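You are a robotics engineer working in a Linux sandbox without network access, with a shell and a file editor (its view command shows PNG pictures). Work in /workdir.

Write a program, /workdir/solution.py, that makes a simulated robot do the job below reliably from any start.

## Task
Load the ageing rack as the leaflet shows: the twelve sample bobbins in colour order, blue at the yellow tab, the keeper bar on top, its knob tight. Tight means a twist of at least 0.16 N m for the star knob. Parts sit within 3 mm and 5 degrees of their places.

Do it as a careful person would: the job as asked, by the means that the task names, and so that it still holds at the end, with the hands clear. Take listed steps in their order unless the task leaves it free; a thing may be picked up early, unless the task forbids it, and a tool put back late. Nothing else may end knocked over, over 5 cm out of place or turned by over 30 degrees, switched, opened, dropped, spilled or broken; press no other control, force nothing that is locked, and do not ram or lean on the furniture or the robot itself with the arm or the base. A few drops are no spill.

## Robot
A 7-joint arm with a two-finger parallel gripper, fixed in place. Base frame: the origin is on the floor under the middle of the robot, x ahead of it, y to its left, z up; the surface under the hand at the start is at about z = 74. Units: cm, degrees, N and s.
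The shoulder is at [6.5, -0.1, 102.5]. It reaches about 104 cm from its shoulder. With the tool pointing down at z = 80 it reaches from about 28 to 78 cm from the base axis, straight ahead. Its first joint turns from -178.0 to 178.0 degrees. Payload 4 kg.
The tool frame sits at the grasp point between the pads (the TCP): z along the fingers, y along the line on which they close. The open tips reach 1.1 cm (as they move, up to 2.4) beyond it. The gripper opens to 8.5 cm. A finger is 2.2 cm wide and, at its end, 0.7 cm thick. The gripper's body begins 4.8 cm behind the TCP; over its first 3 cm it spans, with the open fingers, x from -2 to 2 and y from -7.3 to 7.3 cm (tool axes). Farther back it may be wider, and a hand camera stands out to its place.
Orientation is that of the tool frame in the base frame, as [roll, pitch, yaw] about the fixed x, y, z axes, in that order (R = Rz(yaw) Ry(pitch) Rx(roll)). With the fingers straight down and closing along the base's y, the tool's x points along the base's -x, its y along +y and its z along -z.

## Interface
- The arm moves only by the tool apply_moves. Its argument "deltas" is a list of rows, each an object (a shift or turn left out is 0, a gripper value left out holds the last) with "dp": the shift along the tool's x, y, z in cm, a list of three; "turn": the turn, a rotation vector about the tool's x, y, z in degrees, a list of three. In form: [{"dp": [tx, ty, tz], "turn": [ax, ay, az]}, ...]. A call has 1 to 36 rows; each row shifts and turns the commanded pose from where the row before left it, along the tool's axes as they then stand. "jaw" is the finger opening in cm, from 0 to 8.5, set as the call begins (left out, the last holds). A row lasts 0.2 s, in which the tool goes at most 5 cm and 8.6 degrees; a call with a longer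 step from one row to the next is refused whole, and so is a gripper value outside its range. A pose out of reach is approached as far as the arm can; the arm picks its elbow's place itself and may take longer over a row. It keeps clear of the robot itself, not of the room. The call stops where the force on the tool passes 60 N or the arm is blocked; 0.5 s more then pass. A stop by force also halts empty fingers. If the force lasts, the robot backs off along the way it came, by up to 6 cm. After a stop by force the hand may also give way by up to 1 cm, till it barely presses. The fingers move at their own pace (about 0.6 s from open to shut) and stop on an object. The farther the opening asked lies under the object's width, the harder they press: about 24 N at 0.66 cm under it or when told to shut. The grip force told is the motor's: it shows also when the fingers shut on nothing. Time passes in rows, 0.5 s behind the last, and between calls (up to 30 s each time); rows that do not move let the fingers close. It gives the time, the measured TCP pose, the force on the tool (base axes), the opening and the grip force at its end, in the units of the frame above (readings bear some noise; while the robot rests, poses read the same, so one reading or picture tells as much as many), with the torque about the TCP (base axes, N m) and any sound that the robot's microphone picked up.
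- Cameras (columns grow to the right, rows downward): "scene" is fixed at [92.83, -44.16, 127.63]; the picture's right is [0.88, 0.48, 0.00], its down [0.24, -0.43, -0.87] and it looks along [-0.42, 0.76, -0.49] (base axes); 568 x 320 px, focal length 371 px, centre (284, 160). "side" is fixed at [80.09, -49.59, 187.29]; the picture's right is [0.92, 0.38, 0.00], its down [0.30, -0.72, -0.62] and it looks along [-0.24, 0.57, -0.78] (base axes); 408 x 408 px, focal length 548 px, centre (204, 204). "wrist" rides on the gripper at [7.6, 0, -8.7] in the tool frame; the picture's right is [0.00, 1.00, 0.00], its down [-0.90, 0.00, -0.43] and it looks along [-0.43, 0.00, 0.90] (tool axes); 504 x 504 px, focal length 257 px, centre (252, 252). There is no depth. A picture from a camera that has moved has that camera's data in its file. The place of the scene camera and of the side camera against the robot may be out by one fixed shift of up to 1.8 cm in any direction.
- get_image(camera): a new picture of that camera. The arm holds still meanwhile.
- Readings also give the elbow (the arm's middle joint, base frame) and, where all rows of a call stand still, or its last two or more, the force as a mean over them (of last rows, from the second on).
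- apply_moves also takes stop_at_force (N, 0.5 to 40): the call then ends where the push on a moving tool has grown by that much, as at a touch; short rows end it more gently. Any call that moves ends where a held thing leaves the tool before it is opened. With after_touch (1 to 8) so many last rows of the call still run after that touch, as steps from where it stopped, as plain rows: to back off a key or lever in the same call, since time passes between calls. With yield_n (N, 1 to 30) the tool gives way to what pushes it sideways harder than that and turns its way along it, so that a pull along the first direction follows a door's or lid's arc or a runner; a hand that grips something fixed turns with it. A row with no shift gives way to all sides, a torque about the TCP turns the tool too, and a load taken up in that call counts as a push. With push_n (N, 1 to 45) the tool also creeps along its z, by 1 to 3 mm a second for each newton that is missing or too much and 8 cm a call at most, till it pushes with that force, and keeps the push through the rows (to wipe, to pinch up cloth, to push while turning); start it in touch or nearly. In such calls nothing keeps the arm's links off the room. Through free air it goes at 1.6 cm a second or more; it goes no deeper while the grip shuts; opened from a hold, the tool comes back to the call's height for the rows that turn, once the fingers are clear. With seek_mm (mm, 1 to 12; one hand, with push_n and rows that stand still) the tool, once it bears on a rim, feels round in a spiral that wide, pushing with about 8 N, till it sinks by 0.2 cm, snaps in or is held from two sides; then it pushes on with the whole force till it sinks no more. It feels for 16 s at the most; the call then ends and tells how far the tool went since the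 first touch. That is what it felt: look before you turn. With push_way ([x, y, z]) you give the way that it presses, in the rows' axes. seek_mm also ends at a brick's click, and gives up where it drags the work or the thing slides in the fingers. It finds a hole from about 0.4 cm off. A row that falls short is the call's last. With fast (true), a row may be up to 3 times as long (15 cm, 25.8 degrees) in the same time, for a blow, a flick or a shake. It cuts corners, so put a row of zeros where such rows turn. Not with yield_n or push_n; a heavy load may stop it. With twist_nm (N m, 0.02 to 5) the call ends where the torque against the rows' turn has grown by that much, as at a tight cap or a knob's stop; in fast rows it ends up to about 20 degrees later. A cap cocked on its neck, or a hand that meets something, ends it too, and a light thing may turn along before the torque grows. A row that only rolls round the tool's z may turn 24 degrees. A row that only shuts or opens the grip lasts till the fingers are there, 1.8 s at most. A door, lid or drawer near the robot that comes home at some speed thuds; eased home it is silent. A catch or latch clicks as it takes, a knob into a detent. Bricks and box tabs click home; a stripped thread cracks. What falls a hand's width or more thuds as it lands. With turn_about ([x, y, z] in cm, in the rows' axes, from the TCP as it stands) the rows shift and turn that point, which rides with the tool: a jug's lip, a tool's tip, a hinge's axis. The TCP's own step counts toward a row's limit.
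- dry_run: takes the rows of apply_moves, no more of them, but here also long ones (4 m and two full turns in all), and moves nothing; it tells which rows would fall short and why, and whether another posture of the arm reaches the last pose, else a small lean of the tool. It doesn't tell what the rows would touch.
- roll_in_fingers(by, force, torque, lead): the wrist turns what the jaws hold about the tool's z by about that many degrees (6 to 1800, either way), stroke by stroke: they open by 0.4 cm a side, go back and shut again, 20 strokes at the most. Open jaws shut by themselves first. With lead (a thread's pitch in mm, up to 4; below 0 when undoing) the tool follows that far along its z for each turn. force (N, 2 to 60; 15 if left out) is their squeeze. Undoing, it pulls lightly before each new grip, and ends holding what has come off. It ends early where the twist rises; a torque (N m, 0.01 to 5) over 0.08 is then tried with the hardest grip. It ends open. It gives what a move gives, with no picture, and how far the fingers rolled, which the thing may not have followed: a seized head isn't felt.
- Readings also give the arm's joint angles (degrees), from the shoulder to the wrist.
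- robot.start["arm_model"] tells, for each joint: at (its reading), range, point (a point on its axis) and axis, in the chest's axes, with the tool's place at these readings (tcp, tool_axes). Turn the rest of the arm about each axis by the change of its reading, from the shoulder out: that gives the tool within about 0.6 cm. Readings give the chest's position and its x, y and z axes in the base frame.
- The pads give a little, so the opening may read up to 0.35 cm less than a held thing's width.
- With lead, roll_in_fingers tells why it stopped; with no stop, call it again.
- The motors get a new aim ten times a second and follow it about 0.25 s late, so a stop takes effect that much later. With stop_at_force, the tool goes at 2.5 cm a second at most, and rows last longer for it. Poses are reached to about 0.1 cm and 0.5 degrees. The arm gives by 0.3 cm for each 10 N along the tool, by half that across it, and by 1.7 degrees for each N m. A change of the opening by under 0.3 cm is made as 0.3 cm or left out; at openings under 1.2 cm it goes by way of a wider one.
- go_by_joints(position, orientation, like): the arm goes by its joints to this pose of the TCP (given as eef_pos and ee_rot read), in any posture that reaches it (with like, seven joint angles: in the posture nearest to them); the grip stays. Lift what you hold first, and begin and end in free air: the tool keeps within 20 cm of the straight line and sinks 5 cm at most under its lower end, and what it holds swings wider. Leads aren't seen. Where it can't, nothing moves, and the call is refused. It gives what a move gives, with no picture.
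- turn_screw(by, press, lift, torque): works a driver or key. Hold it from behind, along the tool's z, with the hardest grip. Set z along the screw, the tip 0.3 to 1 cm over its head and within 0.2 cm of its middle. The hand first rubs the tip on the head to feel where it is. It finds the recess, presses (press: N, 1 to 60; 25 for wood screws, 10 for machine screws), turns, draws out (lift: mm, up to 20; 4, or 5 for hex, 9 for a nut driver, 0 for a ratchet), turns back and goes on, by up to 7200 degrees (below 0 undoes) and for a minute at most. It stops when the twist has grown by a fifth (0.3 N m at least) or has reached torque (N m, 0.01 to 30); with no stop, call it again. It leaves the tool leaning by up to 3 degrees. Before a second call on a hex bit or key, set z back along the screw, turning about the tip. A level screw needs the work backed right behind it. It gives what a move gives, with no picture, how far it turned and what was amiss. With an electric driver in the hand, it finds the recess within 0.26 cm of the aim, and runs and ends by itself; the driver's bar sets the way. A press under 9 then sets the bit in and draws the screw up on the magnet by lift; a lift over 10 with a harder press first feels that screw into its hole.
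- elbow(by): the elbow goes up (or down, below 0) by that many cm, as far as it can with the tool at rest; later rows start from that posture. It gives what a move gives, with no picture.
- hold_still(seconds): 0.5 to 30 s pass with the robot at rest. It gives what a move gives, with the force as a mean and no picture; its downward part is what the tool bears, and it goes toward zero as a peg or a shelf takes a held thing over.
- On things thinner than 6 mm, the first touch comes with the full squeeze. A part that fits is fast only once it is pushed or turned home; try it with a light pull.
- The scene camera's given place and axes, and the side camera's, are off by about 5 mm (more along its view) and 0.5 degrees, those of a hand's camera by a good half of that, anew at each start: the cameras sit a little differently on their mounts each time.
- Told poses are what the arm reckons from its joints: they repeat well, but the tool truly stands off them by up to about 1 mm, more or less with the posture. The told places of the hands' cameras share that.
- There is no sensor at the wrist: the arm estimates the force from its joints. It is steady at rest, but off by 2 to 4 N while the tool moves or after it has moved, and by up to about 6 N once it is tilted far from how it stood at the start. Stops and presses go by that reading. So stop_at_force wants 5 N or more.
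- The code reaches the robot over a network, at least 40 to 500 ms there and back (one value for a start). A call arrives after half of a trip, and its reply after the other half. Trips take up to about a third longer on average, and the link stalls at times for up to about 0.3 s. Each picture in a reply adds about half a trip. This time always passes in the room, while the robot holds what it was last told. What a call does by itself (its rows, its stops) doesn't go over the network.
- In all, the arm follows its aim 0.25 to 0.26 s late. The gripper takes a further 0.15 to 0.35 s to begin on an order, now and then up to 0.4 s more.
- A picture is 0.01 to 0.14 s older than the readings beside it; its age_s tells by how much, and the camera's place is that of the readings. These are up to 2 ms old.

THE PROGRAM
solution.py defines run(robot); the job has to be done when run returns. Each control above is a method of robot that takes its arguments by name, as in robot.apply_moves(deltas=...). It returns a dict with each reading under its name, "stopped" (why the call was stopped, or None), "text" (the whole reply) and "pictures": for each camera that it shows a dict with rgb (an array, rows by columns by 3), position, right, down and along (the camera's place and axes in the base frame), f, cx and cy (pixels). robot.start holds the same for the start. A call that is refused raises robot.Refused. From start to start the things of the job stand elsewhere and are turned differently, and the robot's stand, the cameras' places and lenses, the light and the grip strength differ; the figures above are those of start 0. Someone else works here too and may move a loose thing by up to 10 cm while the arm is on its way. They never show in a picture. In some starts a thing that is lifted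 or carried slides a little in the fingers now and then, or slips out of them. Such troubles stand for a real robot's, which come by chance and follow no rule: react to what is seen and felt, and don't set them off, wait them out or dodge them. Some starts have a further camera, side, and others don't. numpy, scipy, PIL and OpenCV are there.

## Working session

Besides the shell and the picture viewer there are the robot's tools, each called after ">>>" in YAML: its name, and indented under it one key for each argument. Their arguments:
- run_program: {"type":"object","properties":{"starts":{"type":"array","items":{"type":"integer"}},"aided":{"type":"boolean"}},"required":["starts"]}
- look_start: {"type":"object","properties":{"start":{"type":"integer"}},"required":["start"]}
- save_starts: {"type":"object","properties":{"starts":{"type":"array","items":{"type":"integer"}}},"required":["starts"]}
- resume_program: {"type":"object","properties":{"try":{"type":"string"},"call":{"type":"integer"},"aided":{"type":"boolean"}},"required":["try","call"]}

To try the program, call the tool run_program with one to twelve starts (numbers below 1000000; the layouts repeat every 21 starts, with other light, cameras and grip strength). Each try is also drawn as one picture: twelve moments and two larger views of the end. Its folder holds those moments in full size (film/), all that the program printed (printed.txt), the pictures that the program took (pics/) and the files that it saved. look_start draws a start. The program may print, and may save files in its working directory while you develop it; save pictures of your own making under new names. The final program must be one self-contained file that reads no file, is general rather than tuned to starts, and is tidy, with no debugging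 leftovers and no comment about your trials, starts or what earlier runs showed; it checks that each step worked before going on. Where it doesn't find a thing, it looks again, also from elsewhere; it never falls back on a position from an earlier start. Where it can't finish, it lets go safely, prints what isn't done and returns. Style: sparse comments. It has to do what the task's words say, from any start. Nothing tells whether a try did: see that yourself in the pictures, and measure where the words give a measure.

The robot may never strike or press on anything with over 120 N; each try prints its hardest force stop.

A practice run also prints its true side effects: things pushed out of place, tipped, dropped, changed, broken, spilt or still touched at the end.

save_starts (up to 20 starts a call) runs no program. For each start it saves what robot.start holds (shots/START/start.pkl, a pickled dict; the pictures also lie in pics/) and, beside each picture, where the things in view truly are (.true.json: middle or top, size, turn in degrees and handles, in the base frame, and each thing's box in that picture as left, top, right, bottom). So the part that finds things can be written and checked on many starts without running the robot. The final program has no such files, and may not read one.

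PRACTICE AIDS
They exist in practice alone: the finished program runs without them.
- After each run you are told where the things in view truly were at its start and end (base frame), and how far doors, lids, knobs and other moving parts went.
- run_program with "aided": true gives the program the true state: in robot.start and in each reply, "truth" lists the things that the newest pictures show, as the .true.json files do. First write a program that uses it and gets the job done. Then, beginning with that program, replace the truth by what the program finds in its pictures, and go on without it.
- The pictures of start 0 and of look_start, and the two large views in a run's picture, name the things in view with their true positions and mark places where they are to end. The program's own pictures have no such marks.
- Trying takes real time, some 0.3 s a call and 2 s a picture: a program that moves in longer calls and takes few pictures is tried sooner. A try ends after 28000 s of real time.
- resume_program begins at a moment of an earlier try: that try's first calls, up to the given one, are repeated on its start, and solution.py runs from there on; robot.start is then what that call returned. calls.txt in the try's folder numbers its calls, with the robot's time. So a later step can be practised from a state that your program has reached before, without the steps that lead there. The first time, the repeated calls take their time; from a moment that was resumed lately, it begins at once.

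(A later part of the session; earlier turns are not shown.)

>>> run_program:
  starts: [0,13,19]

```text
start 0: the program ran to its end; ended at 380 s after 237 calls; force stops 0; side effects: none; picture: runs/011_start0/film.png
truly, at the start (base frame, cm): blue sample bobbin middle [63.1, 13.4, 75.8], turned -117.0 degrees; orange sample bobbin middle [35.9, 54.4, 75.8], turned -37.0 degrees; green sample bobbin middle [90.7, 16.5, 75.8], turned 71.0 degrees; brown sample bobbin middle [19.8, 50.4, 75.8], turned -78.0 degrees; grey sample bobbin middle [74.1, -0.7, 75.8], turned 88.0 degrees; white sample bobbin middle [21.6, 42.0, 75.8], turned -149.0 degrees; red sample bobbin middle [25.8, 57.9, 75.8], turned 151.0 degrees; black sample bobbin middle [65.4, -2.1, 75.8], turned -136.0 degrees; yellow sample bobbin middle [63.4, 28.7, 75.8], turned -42.0 degrees; purple sample bobbin middle [28.2, 46.7, 75.8], turned -111.0 degrees; pink sample bobbin middle [58.7, 4.3, 75.8], turned -51.0 degrees; teal sample bobbin middle [11.3, 40.7, 75.8], turned 153.0 degrees; keeper bar middle [31.7, 20.6, 75.6], turned -42.0 degrees; star knob middle [50.8, 2.2, 75.0], turned -50.0 degrees
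truly, at the end (base frame, cm): blue sample bobbin middle [37.9, 42.2, 77.0], turned -127.0 degrees; orange sample bobbin middle [41.9, 38.2, 77.0], turned -97.0 degrees; green sample bobbin middle [45.8, 34.2, 77.0], turned -40.0 degrees; brown sample bobbin middle [49.8, 30.3, 77.0], turned -141.0 degrees; grey sample bobbin middle [74.1, -0.7, 75.8], turned 88.0 degrees; white sample bobbin middle [21.6, 42.0, 75.8], turned -149.0 degrees; red sample bobbin middle [25.8, 57.9, 75.8], turned 151.0 degrees; black sample bobbin middle [65.4, -2.1, 75.8], turned -136.0 degrees; yellow sample bobbin middle [63.4, 28.7, 75.8], turned -42.0 degrees; purple sample bobbin middle [28.2, 46.7, 75.8], turned -111.0 degrees; pink sample bobbin middle [58.7, 4.3, 75.8], turned -51.0 degrees; teal sample bobbin middle [11.3, 40.7, 75.8], turned 153.0 degrees; keeper bar middle [31.7, 20.6, 75.6], turned -42.0 degrees; star knob middle [50.8, 2.2, 75.0], turned -50.0 degrees; colour card middle [81.2, 30.3, 85.5], turned -45.0 degrees
grey bobbin: it is no longer there; trying again
grey bobbin: it is no longer there; trying again
grey bobbin: it is no longer there; trying again
grey bobbin: it is no longer there; trying again
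grey bobbin: it is no longer there; trying again
grey bobbin: it is no longer there; trying again
grey bobbin: it is no longer there; trying again
grey bobbin: it is no longer there; trying again
grey bobbin: it is no longer there; trying again
grey bobbin: it is no longer there; trying again
grey bobbin: it is no longer there; trying again
grey bobbin: it is no longer there; trying again
Stopped: the grey bobbin could not be fitted. Not fitted: grey bobbin, white bobbin, red bobbin, black bobbin, yellow bobbin, purple bobbin, pink bobbin, teal bobbin, keeper bar, knob.

start 13: the program ran to its end; ended at 613 s after 284 calls; force stops 0; side effects: none; picture: runs/011_start13/film.png
truly, at the start (base frame, cm): blue sample bobbin middle [72.9, 4.1, 75.8], turned 32.0 degrees; orange sample bobbin middle [44.9, 44.8, 75.8], turned 62.0 degrees; green sample bobbin middle [84.2, 0.5, 75.8], turned 137.0 degrees; brown sample bobbin middle [22.5, 47.5, 75.8], turned -87.0 degrees; grey sample bobbin middle [73.3, -14.3, 75.8], turned 108.0 degrees; white sample bobbin middle [29.7, 27.8, 75.8], turned 149.0 degrees; red sample bobbin middle [31.1, 53.2, 75.8], turned 133.0 degrees; black sample bobbin middle [91.2, -3.7, 75.8], turned -135.0 degrees; yellow sample bobbin middle [79.9, 10.6, 75.8], turned 18.0 degrees; purple sample bobbin middle [34.3, 39.3, 75.8], turned -127.0 degrees; pink sample bobbin middle [69.1, -6.3, 75.8], turned -39.0 degrees; teal sample bobbin middle [22.1, 32.6, 75.8], turned 52.0 degrees; keeper bar middle [46.3, 13.8, 75.6], turned -45.0 degrees; star knob middle [64.8, -0.2, 75.0], turned 128.0 degrees; green cord plug middle [11.7, 68.8, 74.4], turned -45.0 degrees
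truly, at the end (base frame, cm): blue sample bobbin middle [52.1, 35.1, 77.0], turned 23.0 degrees; orange sample bobbin middle [56.0, 31.2, 77.0], turned 11.0 degrees; green sample bobbin middle [60.0, 27.2, 77.0], turned 117.0 degrees; brown sample bobbin middle [63.9, 23.2, 77.0], turned -149.0 degrees; grey sample bobbin middle [67.9, 19.3, 77.0], turned 108.0 degrees; white sample bobbin middle [71.9, 15.3, 77.0], turned 150.0 degrees; red sample bobbin middle [47.0, 30.0, 77.0], turned 93.0 degrees; black sample bobbin middle [50.9, 26.1, 77.0], turned 154.0 degrees; yellow sample bobbin middle [54.9, 22.0, 77.0], turned 9.0 degrees; purple sample bobbin middle [58.9, 18.1, 77.0], turned -166.0 degrees; pink sample bobbin middle [62.8, 14.1, 77.0], turned -19.0 degrees; teal sample bobbin middle [66.8, 10.2, 77.0], turned 31.0 degrees; keeper bar middle [59.4, 22.6, 79.2], turned -45.0 degrees; star knob middle [59.4, 22.6, 80.6], turned -131.0 degrees; ageing rack middle [58.7, 23.3, 77.2], turned -45.0 degrees; leaflet middle [64.2, 48.5, 87.3], turned -46.0 degrees
black bobbin: it would not go on its spindle; trying again
The rack is loaded and its knob is tight.

start 19: the program ran to its end; ended at 603 s after 256 calls; force stops 0; side effects: none; picture: runs/011_start19/film.png
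truly, at the start (base frame, cm): blue sample bobbin middle [71.4, 3.3, 75.8], turned 131.0 degrees; orange sample bobbin middle [52.0, 40.6, 75.8], turned 79.0 degrees; green sample bobbin middle [90.1, -2.4, 75.8], turned -75.0 degrees; brown sample bobbin middle [31.4, 42.4, 75.8], turned -140.0 degrees; grey sample bobbin middle [71.0, -20.0, 75.8], turned 81.0 degrees; white sample bobbin middle [25.0, 27.6, 75.8], turned -102.0 degrees; red sample bobbin middle [39.8, 55.1, 75.8], turned 13.0 degrees; black sample bobbin middle [78.6, -10.4, 75.8], turned 40.0 degrees; yellow sample bobbin middle [77.9, -0.2, 75.8], turned -167.0 degrees; purple sample bobbin middle [44.6, 44.8, 75.8], turned 174.0 degrees; pink sample bobbin middle [66.9, -8.0, 75.8], turned -134.0 degrees; teal sample bobbin middle [25.2, 49.0, 75.8], turned 96.0 degrees; keeper bar middle [42.8, 10.3, 75.6], turned -45.0 degrees; star knob middle [59.9, -3.2, 75.0], turned -125.0 degrees; ageing rack middle [55.2, 19.8, 77.2], turned -45.0 degrees
truly, at the end (base frame, cm): blue sample bobbin middle [48.6, 31.7, 77.0], turned 113.0 degrees; orange sample bobbin middle [52.5, 27.7, 77.0], turned 50.0 degrees; green sample bobbin middle [56.5, 23.7, 77.0], turned -105.0 degrees; brown sample bobbin middle [60.4, 19.8, 77.0], turned 176.0 degrees; grey sample bobbin middle [64.3, 15.8, 77.0], turned 81.0 degrees; white sample bobbin middle [68.3, 11.8, 77.0], turned -113.0 degrees; red sample bobbin middle [43.5, 26.6, 77.0], turned -37.0 degrees; black sample bobbin middle [47.4, 22.6, 77.0], turned 30.0 degrees; yellow sample bobbin middle [51.4, 18.6, 77.0], turned -168.0 degrees; purple sample bobbin middle [55.3, 14.6, 77.0], turned 123.0 degrees; pink sample bobbin middle [59.2,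 10.7, 77.0], turned -111.0 degrees; teal sample bobbin middle [63.2, 6.7, 77.0], turned 36.0 degrees; keeper bar middle [55.9, 19.1, 79.2], turned -45.0 degrees; star knob middle [55.9, 19.2, 80.6], turned -8.0 degrees; ageing rack middle [55.2, 19.9, 77.2], turned -45.0 degrees; leaflet middle [67.7, 50.5, 87.3], turned -48.0 degrees
blue bobbin: it slipped out of the fingers; trying again
The rack is loaded and its knob is tight.
```

```bash
cd /workdir && grep -v '^  \.' runs/011_start0/trace.txt | cut -c1-200 | sed -n 1,150p
```

```text
choose ((0.0, inf), array([45., 30., -0.]))
travel (np.float64(1.37), inf, 5.0, None)
choose ((0.0, inf), array([45., 30., -0.]))
travel (np.float64(1.37), inf, 5.0, None)
choose ((0.0, inf), array([45., 30., -0.]))
travel (np.float64(1.37), inf, 5.0, None)
choose ((0.0, inf), array([45., 30., -0.]))
travel (np.float64(1.37), inf, 5.0, None)
choose ((0.0, inf), array([45., 30., -0.]))
travel (np.float64(1.37), inf, 5.0, None)
choose ((0.0, inf), array([45., 30., -0.]))
travel (np.float64(1.37), inf, 5.0, None)
choose ((0.0, inf), array([45., 30., -0.]))
travel (np.float64(1.37), inf, 5.0, None)
rack [45.31 29.78 75.24] -44.9 [-0.04  0.04  0.12  0.06 -0.14 -0.  ] 63
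choose ((0.0, 5.0), array([115.,  25.,  -0.]))
travel (np.float64(0.59), 6.5, 5.0, None)
choose ((0.0, 8.57), array([45.,  0., -0.]))
travel (np.float64(0.59), 6.42, 5.0, None)
choose ((0.0, 11.34), array([-45.,  25.,  -0.]))
travel (np.float64(0.75), 10.08, 5.0, None)
choose ((0.0, 2.88), array([-45.,  25.,  -0.]))
travel (np.float64(0.44), 4.38, 5.0, None)
choose ((0.0, 3.31), array([-45.,  25.,  -0.]))
travel (np.float64(0.44), 3.9, 5.0, None)
choose ((0.0, 2.9), array([-45.,  25.,  -0.]))
travel (np.float64(0.44), 3.9, 5.0, None)
rack [45.28 29.74 75.1 ] -44.99 [ 0.04  0.18  0.24  0.17 -0.22 -0.01] 93
  bobbin yellow 0.1 nan
  bobbin white 0.3 nan
  bobbin red 0.2 nan
  bobbin teal 2.3 nan
  bobbin orange 0.6 nan
  bobbin purple 1.2 nan
  bobbin green 1.9 nan
  bobbin pink 0.2 nan
  bobbin blue 0.2 nan
  bobbin brown 0.2 nan
  bobbin grey 0.8 nan
  bobbin black 0.7 nan
  knob 0.63 [50.8  2.3 74.9] [0.02 0.02 0.02]
found [('blue', [24.1, 1.1, 0.6]), ('orange', [-24.1, 10.7, 0.6]), ('green', [41.4, 22.8, 0.6]), ('brown', [-32.6, -3.4, 0.6]), ('grey', [41.8, -1.1, 0.6]), ('white', [-25.4, -8.1, 0.6]), ('red', [-33
choose ((np.float64(0.04), 2.65), array([-35.,  25.,  -0.]))
travel (np.float64(0.44), 4.62, 5.0, None)
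  bobbin blue -5.8 0.01
  bobbin pink -3.1 0.01
  bobbin grey -4.7 0.03
  bobbin blue -2.8 0.01
  bobbin pink -3.5 0.01
choose ((0.47, 0.68), array([-45.,  25.,  -0.]))
travel (np.float64(0.4), 1.5, 7.9, None)
in hand blue [ 0.    0.01 -0.05] 0.77 free [-0.01  0.01 -0.07] 0.2 0.77
slide on blue -0.05
seated? blue [-0.03  0.01 -0.23] 0.92
choose ((np.float64(0.03), 1.35), array([15., 25., -0.]))
travel (np.float64(0.47), 4.41, 5.0, None)
  bobbin orange -5.5 0.02
  bobbin orange -5.0 0.01
choose ((0.48, 0.68), array([-45.,  25.,  -0.]))
travel (np.float64(0.32), 1.73, 6.3, None)
in hand orange [-0.06 -0.05 -0.  ] 0.86 free [-0.08 -0.06 -0.02] 0.4 0.86
slide on orange -0.01
seated? orange [-0.06  0.01 -0.23] 0.98
choose ((np.float64(13.65), -0.93), array([55., 45., -0.]))
travel (np.float64(0.84), 1.33, 14.0, None)
  bobbin green -5.7 0.11
  bobbin green -5.5 0.01
choose ((0.58, 0.77), array([-55.,  45.,  -0.]))
travel (np.float64(1.12), 3.28, 19.0, None)
in hand green [-0.03 -0.04 -0.07] 0.84 free [ 0.01 -0.05 -0.07] 1.8 0.84
slide on green -0.09
seated? green [-0.04 -0.04 -0.19] 1.0
choose ((np.float64(0.06), 1.07), array([15., 25., -0.]))
travel (np.float64(0.47), 3.84, 5.0, None)
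  bobbin red -5.6 0.03
  bobbin purple -4.6 0.03
  bobbin brown -2.9 0.02
  bobbin red -5.5 0.03
  bobbin purple -4.6 0.03
  bobbin brown 2.0 0.02
choose ((0.56, 0.62), array([-45.,  25.,  -0.]))
travel (np.float64(0.4), 1.51, 7.9, None)
in hand brown [-0.03 -0.01 -0.07] 0.67 free [-0.05 -0.02 -0.1 ] 0.5 0.69
slide on brown -0.05
seated? brown [-0.09  0.07 -0.21] 0.74
choose ((np.float64(0.01), 2.13), array([-35.,  25.,  -0.]))
travel (np.float64(0.47), 3.65, 5.0, None)
  bobbin grey -5.3 0.02
  bobbin black 1.6 8.8
RETRY grey it is no longer there
choose ((0.0, 11.33), array([45., 25., -0.]))
travel (np.float64(0.38), 3.1, 5.0, None)
choose ((0.0, 14.91), array([45., 25., -0.]))
travel (np.float64(0.79), 13.01, 5.0, None)
choose ((0.0, 10.65), array([45., 25., -0.]))
travel (np.float64(0.79), 12.15, 5.0, None)
choose ((0.0, 10.65), array([45., 25., -0.]))
travel (np.float64(0.79), 12.14, 5.0, None)
  bobbin pink -5.5 0.03
  bobbin grey 1.0 nan
  bobbin black 0.4 8.8
choose ((np.float64(0.01), 2.12), array([-35.,  25.,  -0.]))
travel (np.float64(0.5), 6.86, 5.0, None)
  bobbin grey -5.4 0.04
  bobbin black 1.6 8.78
RETRY grey it is no longer there
choose ((0.0, 11.34), array([45., 25., -0.]))
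travel (np.float64(0.39), 3.04, 5.0, None)
choose ((0.0, 14.91), array([45., 25., -0.]))
travel (np.float64(0.79), 13.02, 5.0, None)
choose ((0.0, 10.65), array([45., 25., -0.]))
travel (np.float64(0.79), 12.15, 5.0, None)
choose ((0.0, 10.65), array([45., 25., -0.]))
travel (np.float64(0.79), 12.14, 5.0, None)
  bobbin pink -5.5 0.0
  bobbin grey 0.8 nan
  bobbin black 0.4 8.78
choose ((np.float64(0.01), 2.12), array([-35.,  25.,  -0.]))
travel (np.float64(0.5), 6.86, 5.0, None)
  bobbin grey -5.4 0.04
  bobbin black 1.7 8.79
RETRY grey it is no longer there
choose ((0.0, 11.33), array([45., 25., -0.]))
travel (np.float64(0.38), 3.11, 5.0, None)
choose ((0.0, 14.91), array([45., 25., -0.]))
travel (np.float64(0.79), 13.01, 5.0, None)
choose ((0.0, 10.65), array([45., 25., -0.]))
travel (np.float64(0.79), 12.15, 5.0, None)
choose ((0.0, 10.65), array([45., 25., -0.]))
travel (np.float64(0.79), 12.14, 5.0, None)
  bobbin pink -5.5 0.01
  bobbin grey 1.0 nan
  bobbin black 0.3 8.78
choose ((np.float64(0.01), 2.12), array([-35.,  25.,  -0.]))
travel (np.float64(0.5), 6.86, 5.0, None)
  bobbin grey -5.3 0.06
  bobbin black 1.6 8.8
RETRY grey it is no longer there
choose ((0.0, 11.33), array([45., 25., -0.]))
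travel (np.float64(0.38), 3.05, 5.0, None)
choose ((0.0, 14.93), array([45., 25., -0.]))
travel (np.float64(0.78), 12.96, 5.0, None)
choose ((0.0, 10.65), array([45., 25., -0.]))
travel (np.float64(0.79), 12.15, 5.0, None)
choose ((0.0, 10.65), array([45., 25., -0.]))
travel (np.float64(0.79), 12.14, 5.0, None)
  bobbin pink -5.5 0.02
  bobbin grey 1.1 nan
  bobbin black 0.4 8.81
choose ((np.float64(0.01), 2.11), array([-35.,  25.,  -0.]))
```

View /workdir/runs/011_start0/film.png

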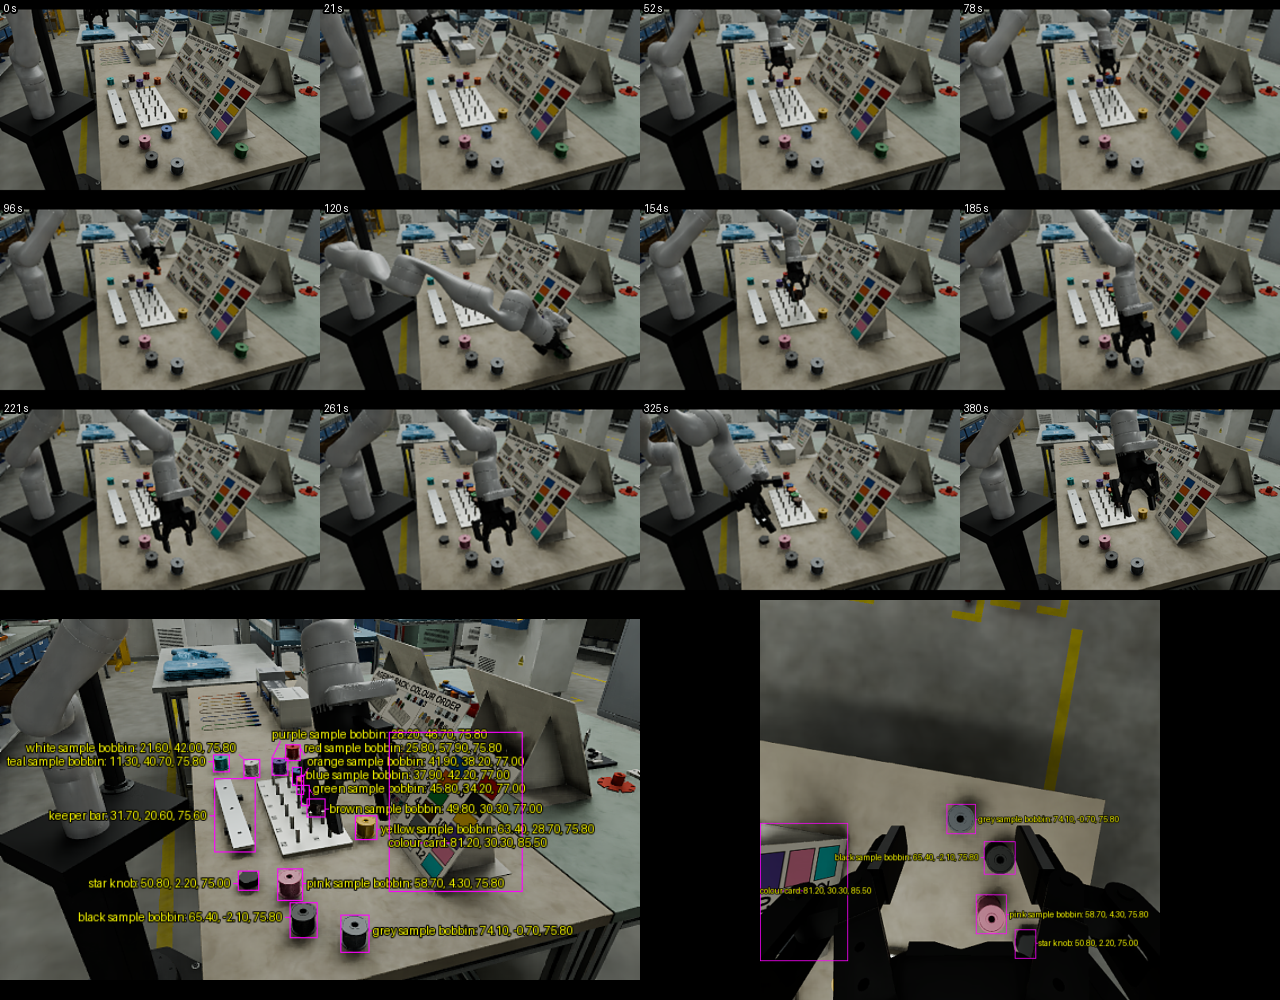

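```bash
cd /workdir && grep -v '^  \.' runs/011_start13/trace.txt | grep -v '^travel\|^  bobbin' | cut -c1-200 | sed -n 15,150p
```

```text
rack [59.41 22.72 75.18] -44.98 [-0.06 -0.13  0.16 -0.05 -0.    0.08] 100
  knob 0.74 [64.8 -0.1 75. ] [0.03 0.03 0.02]
found [('blue', [22.6, -3.6, 0.6]), ('orange', [-25.9, 5.3, 0.6]), ('green', [33.2, 1.8, 0.6]), ('brown', [-43.6, -8.5, 0.6]), ('grey', [35.9, -16.3, 0.6]), ('white', [-24.6, -17.4, 0.6]), ('red', [-4
choose ((np.float64(0.02), 2.21), array([-35.,  25.,  -0.]))
choose ((0.59, 0.61), array([-45.,  25.,  -0.]))
in hand blue [ 0.04 -0.02  0.03] 0.73 free [-0.01 -0.02 -0.03] 1.4 0.73
slide on blue 0.02
seated? blue [-0.03 -0.   -0.17] 0.85
choose ((np.float64(0.03), 2.44), array([ 5., 25., -0.]))
choose ((0.34, 0.77), array([-45.,  25.,  -0.]))
in hand orange [-0.1  -0.05  0.07] 0.79 free [-0.18 -0.05 -0.03] 1.8 0.84
slide on orange 0.06
seated? orange [-0.06  0.03 -0.14] 0.95
choose ((np.float64(0.01), 3.93), array([-25.,  25.,  -0.]))
choose ((0.61, 0.59), array([-45.,  25.,  -0.]))
in hand green [ 0.03 -0.06  0.04] 0.73 free [ 0.   -0.06  0.02] 0.4 0.75
slide on green 0.06
seated? green [-0.02  0.   -0.11] 0.98
choose ((np.float64(0.05), 5.76), array([15., 25., -0.]))
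choose ((0.43, 0.71), array([-45.,  25.,  -0.]))
in hand brown [-0.   -0.01  0.03] 0.65 free [-0.05 -0.02 -0.03] 1.2 0.67
slide on brown 0.0
seated? brown [-0.11  0.03 -0.15] 0.8
choose ((np.float64(0.01), 4.14), array([-45.,  25.,  -0.]))
choose ((0.55, 0.63), array([-45.,  25.,  -0.]))
in hand grey [ 0.02  0.08 -0.02] 0.69 free [-0.04  0.09 -0.09] 1.7 0.7
slide on grey -0.01
seated? grey [-0.1   0.01 -0.11] 0.83
choose ((np.float64(0.43), 3.51), array([-45.,  15.,  -0.]))
choose ((0.42, 0.72), array([-45.,  15.,  -0.]))
in hand white [-0.05 -0.06 -0.02] 0.88 free [-0.04 -0.06  0.01] 0.9 0.88
slide on white -0.03
seated? white [-0.06 -0.02 -0.02] 0.93
choose ((np.float64(0.04), 6.05), array([15., 25., -0.]))
choose ((0.57, 0.66), array([-25.,  25.,  -0.]))
in hand red [ 0.   -0.08  0.03] 0.82 free [-0.03 -0.08  0.  ] 0.9 0.81
slide on red 0.0
seated? red [-0.07 -0.01 -0.2 ] 0.89
choose ((np.float64(0.33), 8.68), array([-15.,  35.,  -0.]))
choose ((0.88, 0.41), array([-45.,  35.,  -0.]))
in hand black [-0.07  0.   -0.09] 0.93 free [-0.07  0.   -0.1 ] 0.3 0.93
slide on black 0.73
in hand black [ 0.03 -0.04 -0.01] 0.9 free [ 0.04 -0.04  0.  ] 0.3 0.9
slide on black 0.8
in hand black [-0.01 -0.01 -0.01] 0.92 free [-0.01 -0.01 -0.01] 0.2 0.93
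slide on black 0.69
in hand black [0.   0.01 0.02] 0.9 free [-0.    0.01  0.02] 0.6 0.92
slide on black 0.76
in hand black [-0.02 -0.14  0.04] 0.88 free [-0.02 -0.14  0.04] 0.3 0.88
slide on black 0.84
in hand black [ 0.01  0.09 -0.06] 0.92 free [ 0.02  0.1  -0.06] 0.2 0.92
slide on black 0.8
RETRY black it would not go on its spindle
choose ((0.71, 6.09), array([-25.,  35.,  -0.]))
choose ((0.0, 15.13), array([45., 25., -0.]))
choose ((0.16, 12.19), array([45., 17., -0.]))
choose ((0.08, 11.24), array([45., 25., -0.]))
choose ((0.0, 16.57), array([45., 25., -0.]))
choose ((np.float64(0.04), 6.03), array([15., 25., -0.]))
choose ((0.72, 0.52), array([-45.,  24.,  -0.]))
in hand black [-0.11 -0.01  0.07] 0.62 free [-0.35 -0.01 -0.4 ] 5.7 0.63
slide on black 0.06
seated? black [-0.13  0.11 -0.24] 0.59
choose ((np.float64(0.01), 2.94), array([-25.,  25.,  -0.]))
choose ((0.66, 0.58), array([-35.,  25.,  -0.]))
in hand yellow [ 0.02 -0.07  0.01] 0.77 free [-0.12 -0.08 -0.14] 3.6 0.92
slide on yellow 0.04
seated? yellow [-0.08  0.01 -0.15] 1.0
choose ((np.float64(0.06), 6.34), array([-5., 25., -0.]))
choose ((0.9, 0.4), array([-45.,  25.,  -0.]))
in hand purple [ 0.04 -0.06  0.03] 0.75 free [-0.   -0.06 -0.01] 1.0 0.75
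slide on purple 0.01
seated? purple [-0.08  0.04 -0.11] 0.98
choose ((np.float64(0.02), 4.71), array([-45.,  25.,  -0.]))
choose ((0.56, 0.71), array([-25.,  25.,  -0.]))
in hand pink [ 0.09 -0.07 -0.01] 0.79 free [ 0.07 -0.07 -0.02] 0.8 0.83
slide on pink -0.01
seated? pink [-0.09 -0.01 -0.06] 1.0
choose ((np.float64(0.42), 12.09), array([-25.,  15.,  -0.]))
choose ((0.79, 0.47), array([-45.,  15.,  -0.]))
in hand teal [-0.07 -0.1  -0.01] 0.81 free [-0.03 -0.1   0.06] 1.4 0.97
slide on teal -0.04
seated? teal [-0.07  0.03 -0.04] 0.98
choose ((np.float64(0.0), 1.34), array([-45.,  25.,  -0.]))
choose ((1.23, 0.2), array([-45.,  25.,  -0.]))
in hand keeper bar [ 0.01 -0.08 -0.04] 0.87 free [ 0.01 -0.08 -0.02] 0.2 0.87
slide on keeper bar -0.05
seated? keeper bar [-0.1  -0.08 -0.05] 0.97
choose ((np.float64(0.01), 1.43), array([-27.,   0.,  -0.]))
  knob 0.65 [64.8 -0.2 75. ] [0.11 0.11 0.1 ]
  knob 0.51 [64.8 -0.2 75. ] [0.09 0.09 0.08]
choose ((0.75, 0.5), array([45.,  0., -0.]))
in hand knob [ 0.03 -0.02 -0.03] 0.95 free [ 0.06 -0.02  0.01] 0.3 0.95
knob on stud 0.55
choose ((0.16, 12.9), array([45., 17., -0.]))
choose ((0.0, 11.71), array([45., 25., -0.]))
choose ((0.0, 5.93), array([45., 25., -0.]))
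choose ((0.09, 5.94), array([45., 25., -0.]))
knob 2322.0 True [-0.05 -0.03 -0.01] 0.84 2.7
```

```bash
cd /workdir && grep -v '^  \.' runs/011_start19/trace.txt | grep -v '^travel\|^  bobbin' | cut -c1-200 | sed -n 15,150p
```

```text
rack [55.94 19.15 75.1 ] -45.09 [-0.18  0.03 -0.54 -0.03 -0.08  0.21] 72
  knob 0.74 [59.9 -3.1 74.9] [0.02 0.02 0.02]
found [('blue', [22.2, -0.2, 0.6]), ('orange', [-18.0, 12.4, 0.6]), ('green', [39.4, 9.0, 0.6]), ('brown', [-33.9, -0.9, 0.6]), ('grey', [38.3, -16.9, 0.6]), ('white', [-27.8, -15.8, 0.6]), ('red', [-
choose ((np.float64(0.02), 2.29), array([-35.,  25.,  -0.]))
choose ((0.48, 0.68), array([-45.,  25.,  -0.]))
RETRY blue it slipped out of the fingers
choose ((0.0, 12.13), array([45., 25., -0.]))
choose ((0.0, 10.65), array([45., 25., -0.]))
choose ((0.0, 10.81), array([45., 25., -0.]))
choose ((0.0, 7.96), array([45., 25., -0.]))
choose ((np.float64(0.06), 1.21), array([-25.,  25.,  -0.]))
choose ((0.62, 0.59), array([-45.,  25.,  -0.]))
in hand blue [-0.02 -0.04  0.06] 0.89 free [-0.02 -0.04  0.06] 0.2 0.89
slide on blue 0.04
seated? blue [-0.07  0.02 -0.07] 0.87
choose ((np.float64(0.05), 1.01), array([-15.,  25.,  -0.]))
choose ((0.55, 0.63), array([-45.,  25.,  -0.]))
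in hand orange [-0.   -0.02  0.04] 0.9 free [-0.01 -0.02  0.03] 0.4 0.9
slide on orange 0.03
seated? orange [-0.   -0.01 -0.09] 0.99
choose ((np.float64(0.31), 2.86), array([-25.,  35.,  -0.]))
choose ((0.47, 0.7), array([-55.,  35.,  -0.]))
in hand green [-0.01 -0.05 -0.01] 0.93 free [-0.02 -0.05 -0.01] 0.3 0.93
slide on green 0.0
seated? green [ 0.01 -0.01 -0.03] 0.94
choose ((np.float64(0.05), 1.65), array([ 5., 25., -0.]))
choose ((0.47, 0.68), array([-45.,  25.,  -0.]))
in hand brown [-0.17 -0.01  0.18] 0.79 free [-0.21 -0.01  0.13] 1.1 0.78
slide on brown 0.17
seated? brown [-0.    0.03 -0.04] 0.76
choose ((np.float64(0.01), 3.83), array([-45.,  25.,  -0.]))
choose ((0.47, 0.69), array([-45.,  26.,  -0.]))
in hand grey [ 0.1   0.   -0.03] 0.86 free [ 0.05  0.   -0.08] 1.2 0.87
slide on grey -0.03
seated? grey [-0.07  0.05 -0.02] 0.77
choose ((np.float64(0.54), 6.32), array([-35.,  15.,  -0.]))
choose ((0.46, 0.69), array([-45.,  16.,  -0.]))
in hand white [-0.02 -0.02 -0.1 ] 0.92 free [-0.04 -0.02 -0.1 ] 0.9 0.95
slide on white -0.09
seated? white [ 0.    0.02 -0.08] 0.98
choose ((np.float64(0.03), 3.43), array([25., 25., -0.]))
choose ((0.57, 0.66), array([-25.,  25.,  -0.]))
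in hand red [ 0.01 -0.06  0.02] 0.82 free [ 0.   -0.06  0.02] 0.4 0.82
slide on red 0.01
seated? red [-0.05  0.03 -0.13] 0.88
choose ((np.float64(0.01), 2.47), array([-35.,  25.,  -0.]))
choose ((0.7, 0.53), array([-45.,  26.,  -0.]))
in hand black [ 0.02 -0.03  0.12] 0.82 free [ 0.01 -0.03  0.11] 0.1 0.82
slide on black 0.11
seated? black [-0.06  0.14 -0.08] 0.59
choose ((np.float64(0.01), 4.76), array([-35.,  25.,  -0.]))
choose ((0.54, 0.66), array([-35.,  25.,  -0.]))
in hand yellow [-0.03 -0.05  0.04] 0.84 free [-0.1  -0.05 -0.05] 2.2 0.88
slide on yellow 0.04
seated? yellow [ 0.    0.11 -0.06] 0.99
choose ((np.float64(0.03), 2.84), array([ 5., 25., -0.]))
choose ((0.81, 0.46), array([-45.,  25.,  -0.]))
in hand purple [-0.02 -0.03  0.01] 0.9 free [-0.08 -0.03 -0.05] 1.4 0.91
slide on purple -0.01
seated? purple [-0.04  0.06 -0.09] 0.9
choose ((np.float64(0.04), 4.8), array([-55.,  25.,  -0.]))
choose ((0.57, 0.65), array([-35.,  25.,  -0.]))
in hand pink [ 0.06 -0.02  0.01] 0.93 free [ 0.05 -0.02 -0.  ] 0.6 0.93
slide on pink 0.02
seated? pink [-0.07  0.03 -0.02] 0.94
choose ((np.float64(0.05), 18.52), array([15., 25., -0.]))
choose ((0.88, 0.41), array([-45.,  24.,  -0.]))
in hand teal [-0.01  0.03  0.03] 0.87 free [-0.02  0.03  0.02] 0.5 0.89
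slide on teal 0.03
seated? teal [ 0.    0.12 -0.03] 0.9
choose ((np.float64(0.5), 1.34), array([-45.,  25.,  -0.]))
choose ((1.18, 0.21), array([-45.,  25.,  -0.]))
in hand keeper bar [ 0.08 -0.05 -0.12] 0.91 free [ 0.06 -0.05 -0.11] 0.2 0.88
slide on keeper bar -0.1
seated? keeper bar [ 0.03 -0.01 -0.1 ] 0.98
choose ((np.float64(0.0), 1.52), array([-34.,   0.,  -0.]))
  knob 0.62 [59.9 -3.1 74.9] [0.12 0.12 0.12]
  knob 0.49 [60.  -3.2 74.9] [0.11 0.12 0.11]
choose ((0.52, 0.65), array([45., -0., -0.]))
in hand knob [ 0.06 -0.    0.01] 0.89 free [0.14 0.   0.11] 0.1 0.89
knob on stud 0.6
choose ((0.16, 12.9), array([45., 17., -0.]))
choose ((0.0, 11.78), array([45., 25., -0.]))
choose ((0.0, 5.9), array([45., 25., -0.]))
choose ((0.16, 6.72), array([45., 17., -0.]))
knob 2324.0 True [-0.    0.03  0.02] 0.88 3.4
```

```bash
cd /workdir && grep -n -A12 'in hand black' runs/011_start13/trace.txt | cut -c1-260 | sed -n 1,30p; grep -B12 -A6 'RETRY blue' runs/011_start19/trace.txt | cut -c1-300
```

```text
218:in hand black [-0.07  0.   -0.09] 0.93 free [-0.07  0.   -0.1 ] 0.3 0.93
219-  . 220.9 [50.78 26.1  82.15] hl [-45.  35.   0.] err [ 0.14 -0.06 -0.04] [0.2 0.3 0.2] q [  65   48   24   95   25   44 -111] F [-0.2, 1.1, 1.0] w 4.4 33.0 {}
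220-  . 223.8 [50.78 26.1  77.94] hl [-45.  35.   0.] err [ 0.06 -0.07  0.93] [ 0.3 -0.   0.1] q [  65   51   25   96   24   40 -113] F [0.1, 0.2, 0.2] w 4.4 32.9 {'stop_at_force': 7} stopped in row 11: the force on the tool changed by as much as was asked; th
221-slide on black 0.73
222-  . 225.2 [50.84 26.03 82.14] hl [-45.  35.   0.] err [ 0.03 -0.01 -0.01] [-0.1  0.1 -0.1] q [  65   48   25   95   24   44 -111] F [0.5, -0.2, -1.1] w 4.4 32.8 {}
223:in hand black [ 0.03 -0.04 -0.01] 0.9 free [ 0.04 -0.04  0.  ] 0.3 0.9
224-  . 226.3 [50.86 26.1  82.17] hl [-45.  35.   0.] err [ 0.07  0.03 -0.09] [-0.1  0.1 -0. ] q [  65   48   25   95   24   44 -111] F [0.5, -0.7, -0.9] w 4.4 32.7 {}
225-  . 229.1 [50.86 26.1  77.99] hl [-45.  35.   0.] err [-0.01 -0.01  0.96] [ 0.   0.  -0.1] q [  65   51   25   96   24   41 -113] F [-0.4, -0.5, 0.4] w 4.4 32.6 {'stop_at_force': 7} stopped in row 11: the force on the tool changed by as much as was asked; 
226-slide on black 0.8
227-  . 230.5 [50.85 26.09 82.15] hl [-45.  35.   0.] err [0.   0.09 0.05] [0. 0. 0.] q [  65   48   25   95   24   44 -110] F [0.7, 0.9, -1.2] w 4.4 32.6 {}
228:in hand black [-0.01 -0.01 -0.01] 0.92 free [-0.01 -0.01 -0.01] 0.2 0.93
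229-  . 231.6 [50.8  25.9  82.11] hl [-45.  35.   0.] err [0.04 0.01 0.04] [ 0.1 -0.1  0. ] q [  65   48   25   96   24   44 -110] F [0.9, 1.0, -0.8] w 4.4 33.0 {}
230-  . 234.3 [50.8  25.9  77.88] hl [-45.  35.   0.] err [0.01 0.13 0.97] [ 0.1  0.  -0.1] q [  65   51   25   96   24   40 -112] F [-0.1, 0.5, 0.8] w 4.4 32.1 {'stop_at_force': 7} stopped in row 11: the force on the tool changed by as much as was asked; the 
231-slide on black 0.69
232-  . 235.7 [50.81 26.03 82.16] hl [-45.  35.   0.] err [ 0.07 -0.1   0.01] [-0.3  0.3  0.2] q [  65   48   25   95   24   44 -110] F [0.1, 0.6, -0.9] w 4.4 32.2 {}
233:in hand black [0.   0.01 0.02] 0.9 free [-0.    0.01  0.02] 0.6 0.92
234-  . 236.8 [50.91 26.1  82.14] hl [-45.  35.   1.] err [ 0.   -0.09  0.  ] [-0.4 -0.   0.1] q [  66   48   26   95   24   44 -110] F [-0.3, 0.3, -0.6] w 4.4 32.8 {}
235-  . 239.5 [50.91 26.1  77.89] hl [-45.  35.   1.] err [-0.06 -0.07  1.01] [-0.4  0.1  0.2] q [  66   51   26   96   24   40 -112] F [-2.1, 1.2, 1.8] w 4.4 32.4 {'stop_at_force': 7} stopped in row 10: the force on the tool changed by as much as was asked; t
236-slide on black 0.76
237-  . 240.8 [50.85 26.03 82.14] hl [-45.  35.   0.] err [ 0.11 -0.08 -0.  ] [-0.  -0.1 -0. ] q [  66   48   26   95   24   44 -110] F [0.3, 0.9, -0.7] w 4.4 33.0 {}
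238:in hand black [-0.02 -0.14  0.04] 0.88 free [-0.02 -0.14  0.04] 0.3 0.88
239-  . 241.9 [50.78 26.14 82.11] hl [-45.  35.   0.] err [ 0.16 -0.01  0.07] [ 0.2 -0.1 -0. ] q [  66   48   26   95   23   44 -110] F [0.6, 1.4, 0.7] w 4.4 32.5 {}
240-  . 244.6 [50.78 26.14 77.79] hl [-45.  35.   0.] err [ 0.06 -0.07  1.16] [ 0.2 -0.1 -0. ] q [  66   51   26   96   23   40 -112] F [0.2, 0.7, 1.6] w 4.4 32.4 {'stop_at_force': 7} stopped in row 10: the force on the tool changed by as much as was asked; th
241-slide on black 0.84
242-  . 246.0 [50.84 26.07 82.11] hl [-45.  35.   0.] err [ 0.03 -0.02  0.05] [0. 0. 0.] q [  66   48   26   95   23   44 -109] F [0.1, 1.1, 0.4] w 4.4 33.0 {}
243:in hand black [ 0.01  0.09 -0.06] 0.92 free [ 0.02  0.1  -0.06] 0.2 0.92
244-  . 247.1 [50.75 26.16 82.12] hl [-45.  35.   0.] err [ 0.11  0.06 -0.07] [-0.3  0.3  0. ] q [  66   48   26   94   23   44 -109] F [0.3, 0.6, 0.4] w 4.4 32.9 {}
245-  . 249.8 [50.75 26.16 77.99] hl [-45.  35.   0.] err [ 0.11 -0.1   0.98] [-0.2  0.3 -0. ] q [  66   52   26   95   22   41 -111] F [-1.2, 0.1, 2.8] w 4.4 32.8 {'stop_at_force': 7} stopped in row 11: the force on the tool changed by as much as was asked; t
246-slide on black 0.8
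247-  . 251.2 [50.86 26.06 82.17] hl [-45.  35.  -0.] err [0.   0.08 0.  ] [0. 0. 0.] q [  66   48   26   95   22   44 -109] F [-1.1, 1.0, -0.6] w 4.4 33.1 {}
  bobbin yellow -5.8 0.04
  bobbin pink -4.7 0.01
  . 69.3 [71.48  3.38 80.68] hl [-35.  25.  -0.] err [-0.04 -0.03  0.02] [-0.  -0.2 -0.4] q [ 18  50  13  82  15  32 -58] F [-0.9, 0.8, -0.8] w 6.65 0.1 {}
  bobbin yellow -5.8 0.04
  bobbin blue -5.1 0.03
  bobbin pink -4.8 0.04
  bobbin black -5.6 0.04
  . 71.9 [71.51  3.33 76.78] hl [-35.  25.  -0.] err [-0.06 -0.09  0.04] [-0.2 -0.2 -0.1] q [ 19  54  14  83  15  28 -59] F [0.5, 1.9, -0.7] w 6.65 0.1 {'stop_at_force': 8}
  . 73.7 [71.51  3.33 76.78] hl [-35.  25.  -0.] err [-0.06 -0.08  0.06] [-0.1 -0.3 -0.1] q [ 19  54  14  83  15  28 -59] F [0.6, 2.0, -0.7] w 4.24 24.3 {'jaw': 0.0}
choose ((0.48, 0.68), array([-45.,  25.,  -0.]))
travel (np.float64(0.4), 1.5, 7.9, None)
  . 75.3 [71.51  3.33 84.75] hl [-35.  25.  -0.] err [-0.06 -0.09  0.13] [-0.  -0.2 -0.1] q [ 18  46  12  80  14  37 -56] F [-1.3, 0.8, -1.5] w 3.36 0.1 {}
RETRY blue it slipped out of the fingers
  . 75.8 [71.51  3.33 84.75] hl [-35.  25.  -0.] err [-0.04 -0.03  0.04] [-0.  -0.2 -0.1] q [ 18  47  12  80  14  37 -56] F [-0.1, 0.8, -1.8] w 1.03 2.6 {} stopped in row 1: the held thing left the tool; the commanded pose is now the measured one
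choose ((0.0, 12.13), array([45., 25., -0.]))
travel (np.float64(0.58), 7.11, 5.0, None)
  . 79.2 [56.43 -0.41 91.  ] hl [45. 25. -0.] err [0.03 0.01 0.06] [-0.1  0.1 -0. ] q [-47  38 -52 104  18  35  38] F [1.8, 0.9, -0.9] w 8.52 0.1 {'jaw': 8.5}
  . 81.5 [56.47 -0.37 90.98] hl [45. 25. -0.] err [0. 0. 0.] [0. 0. 0.] q [-29  29 -22 105 -17  35  69] F [1.3, 0.5, 0.5] w 8.52 0.0 {'elbow': {'by': 25}} out of reach, approached as far as the arm can: row 1
choose ((0.0, 10.65), array([45., 25., -0.]))
```

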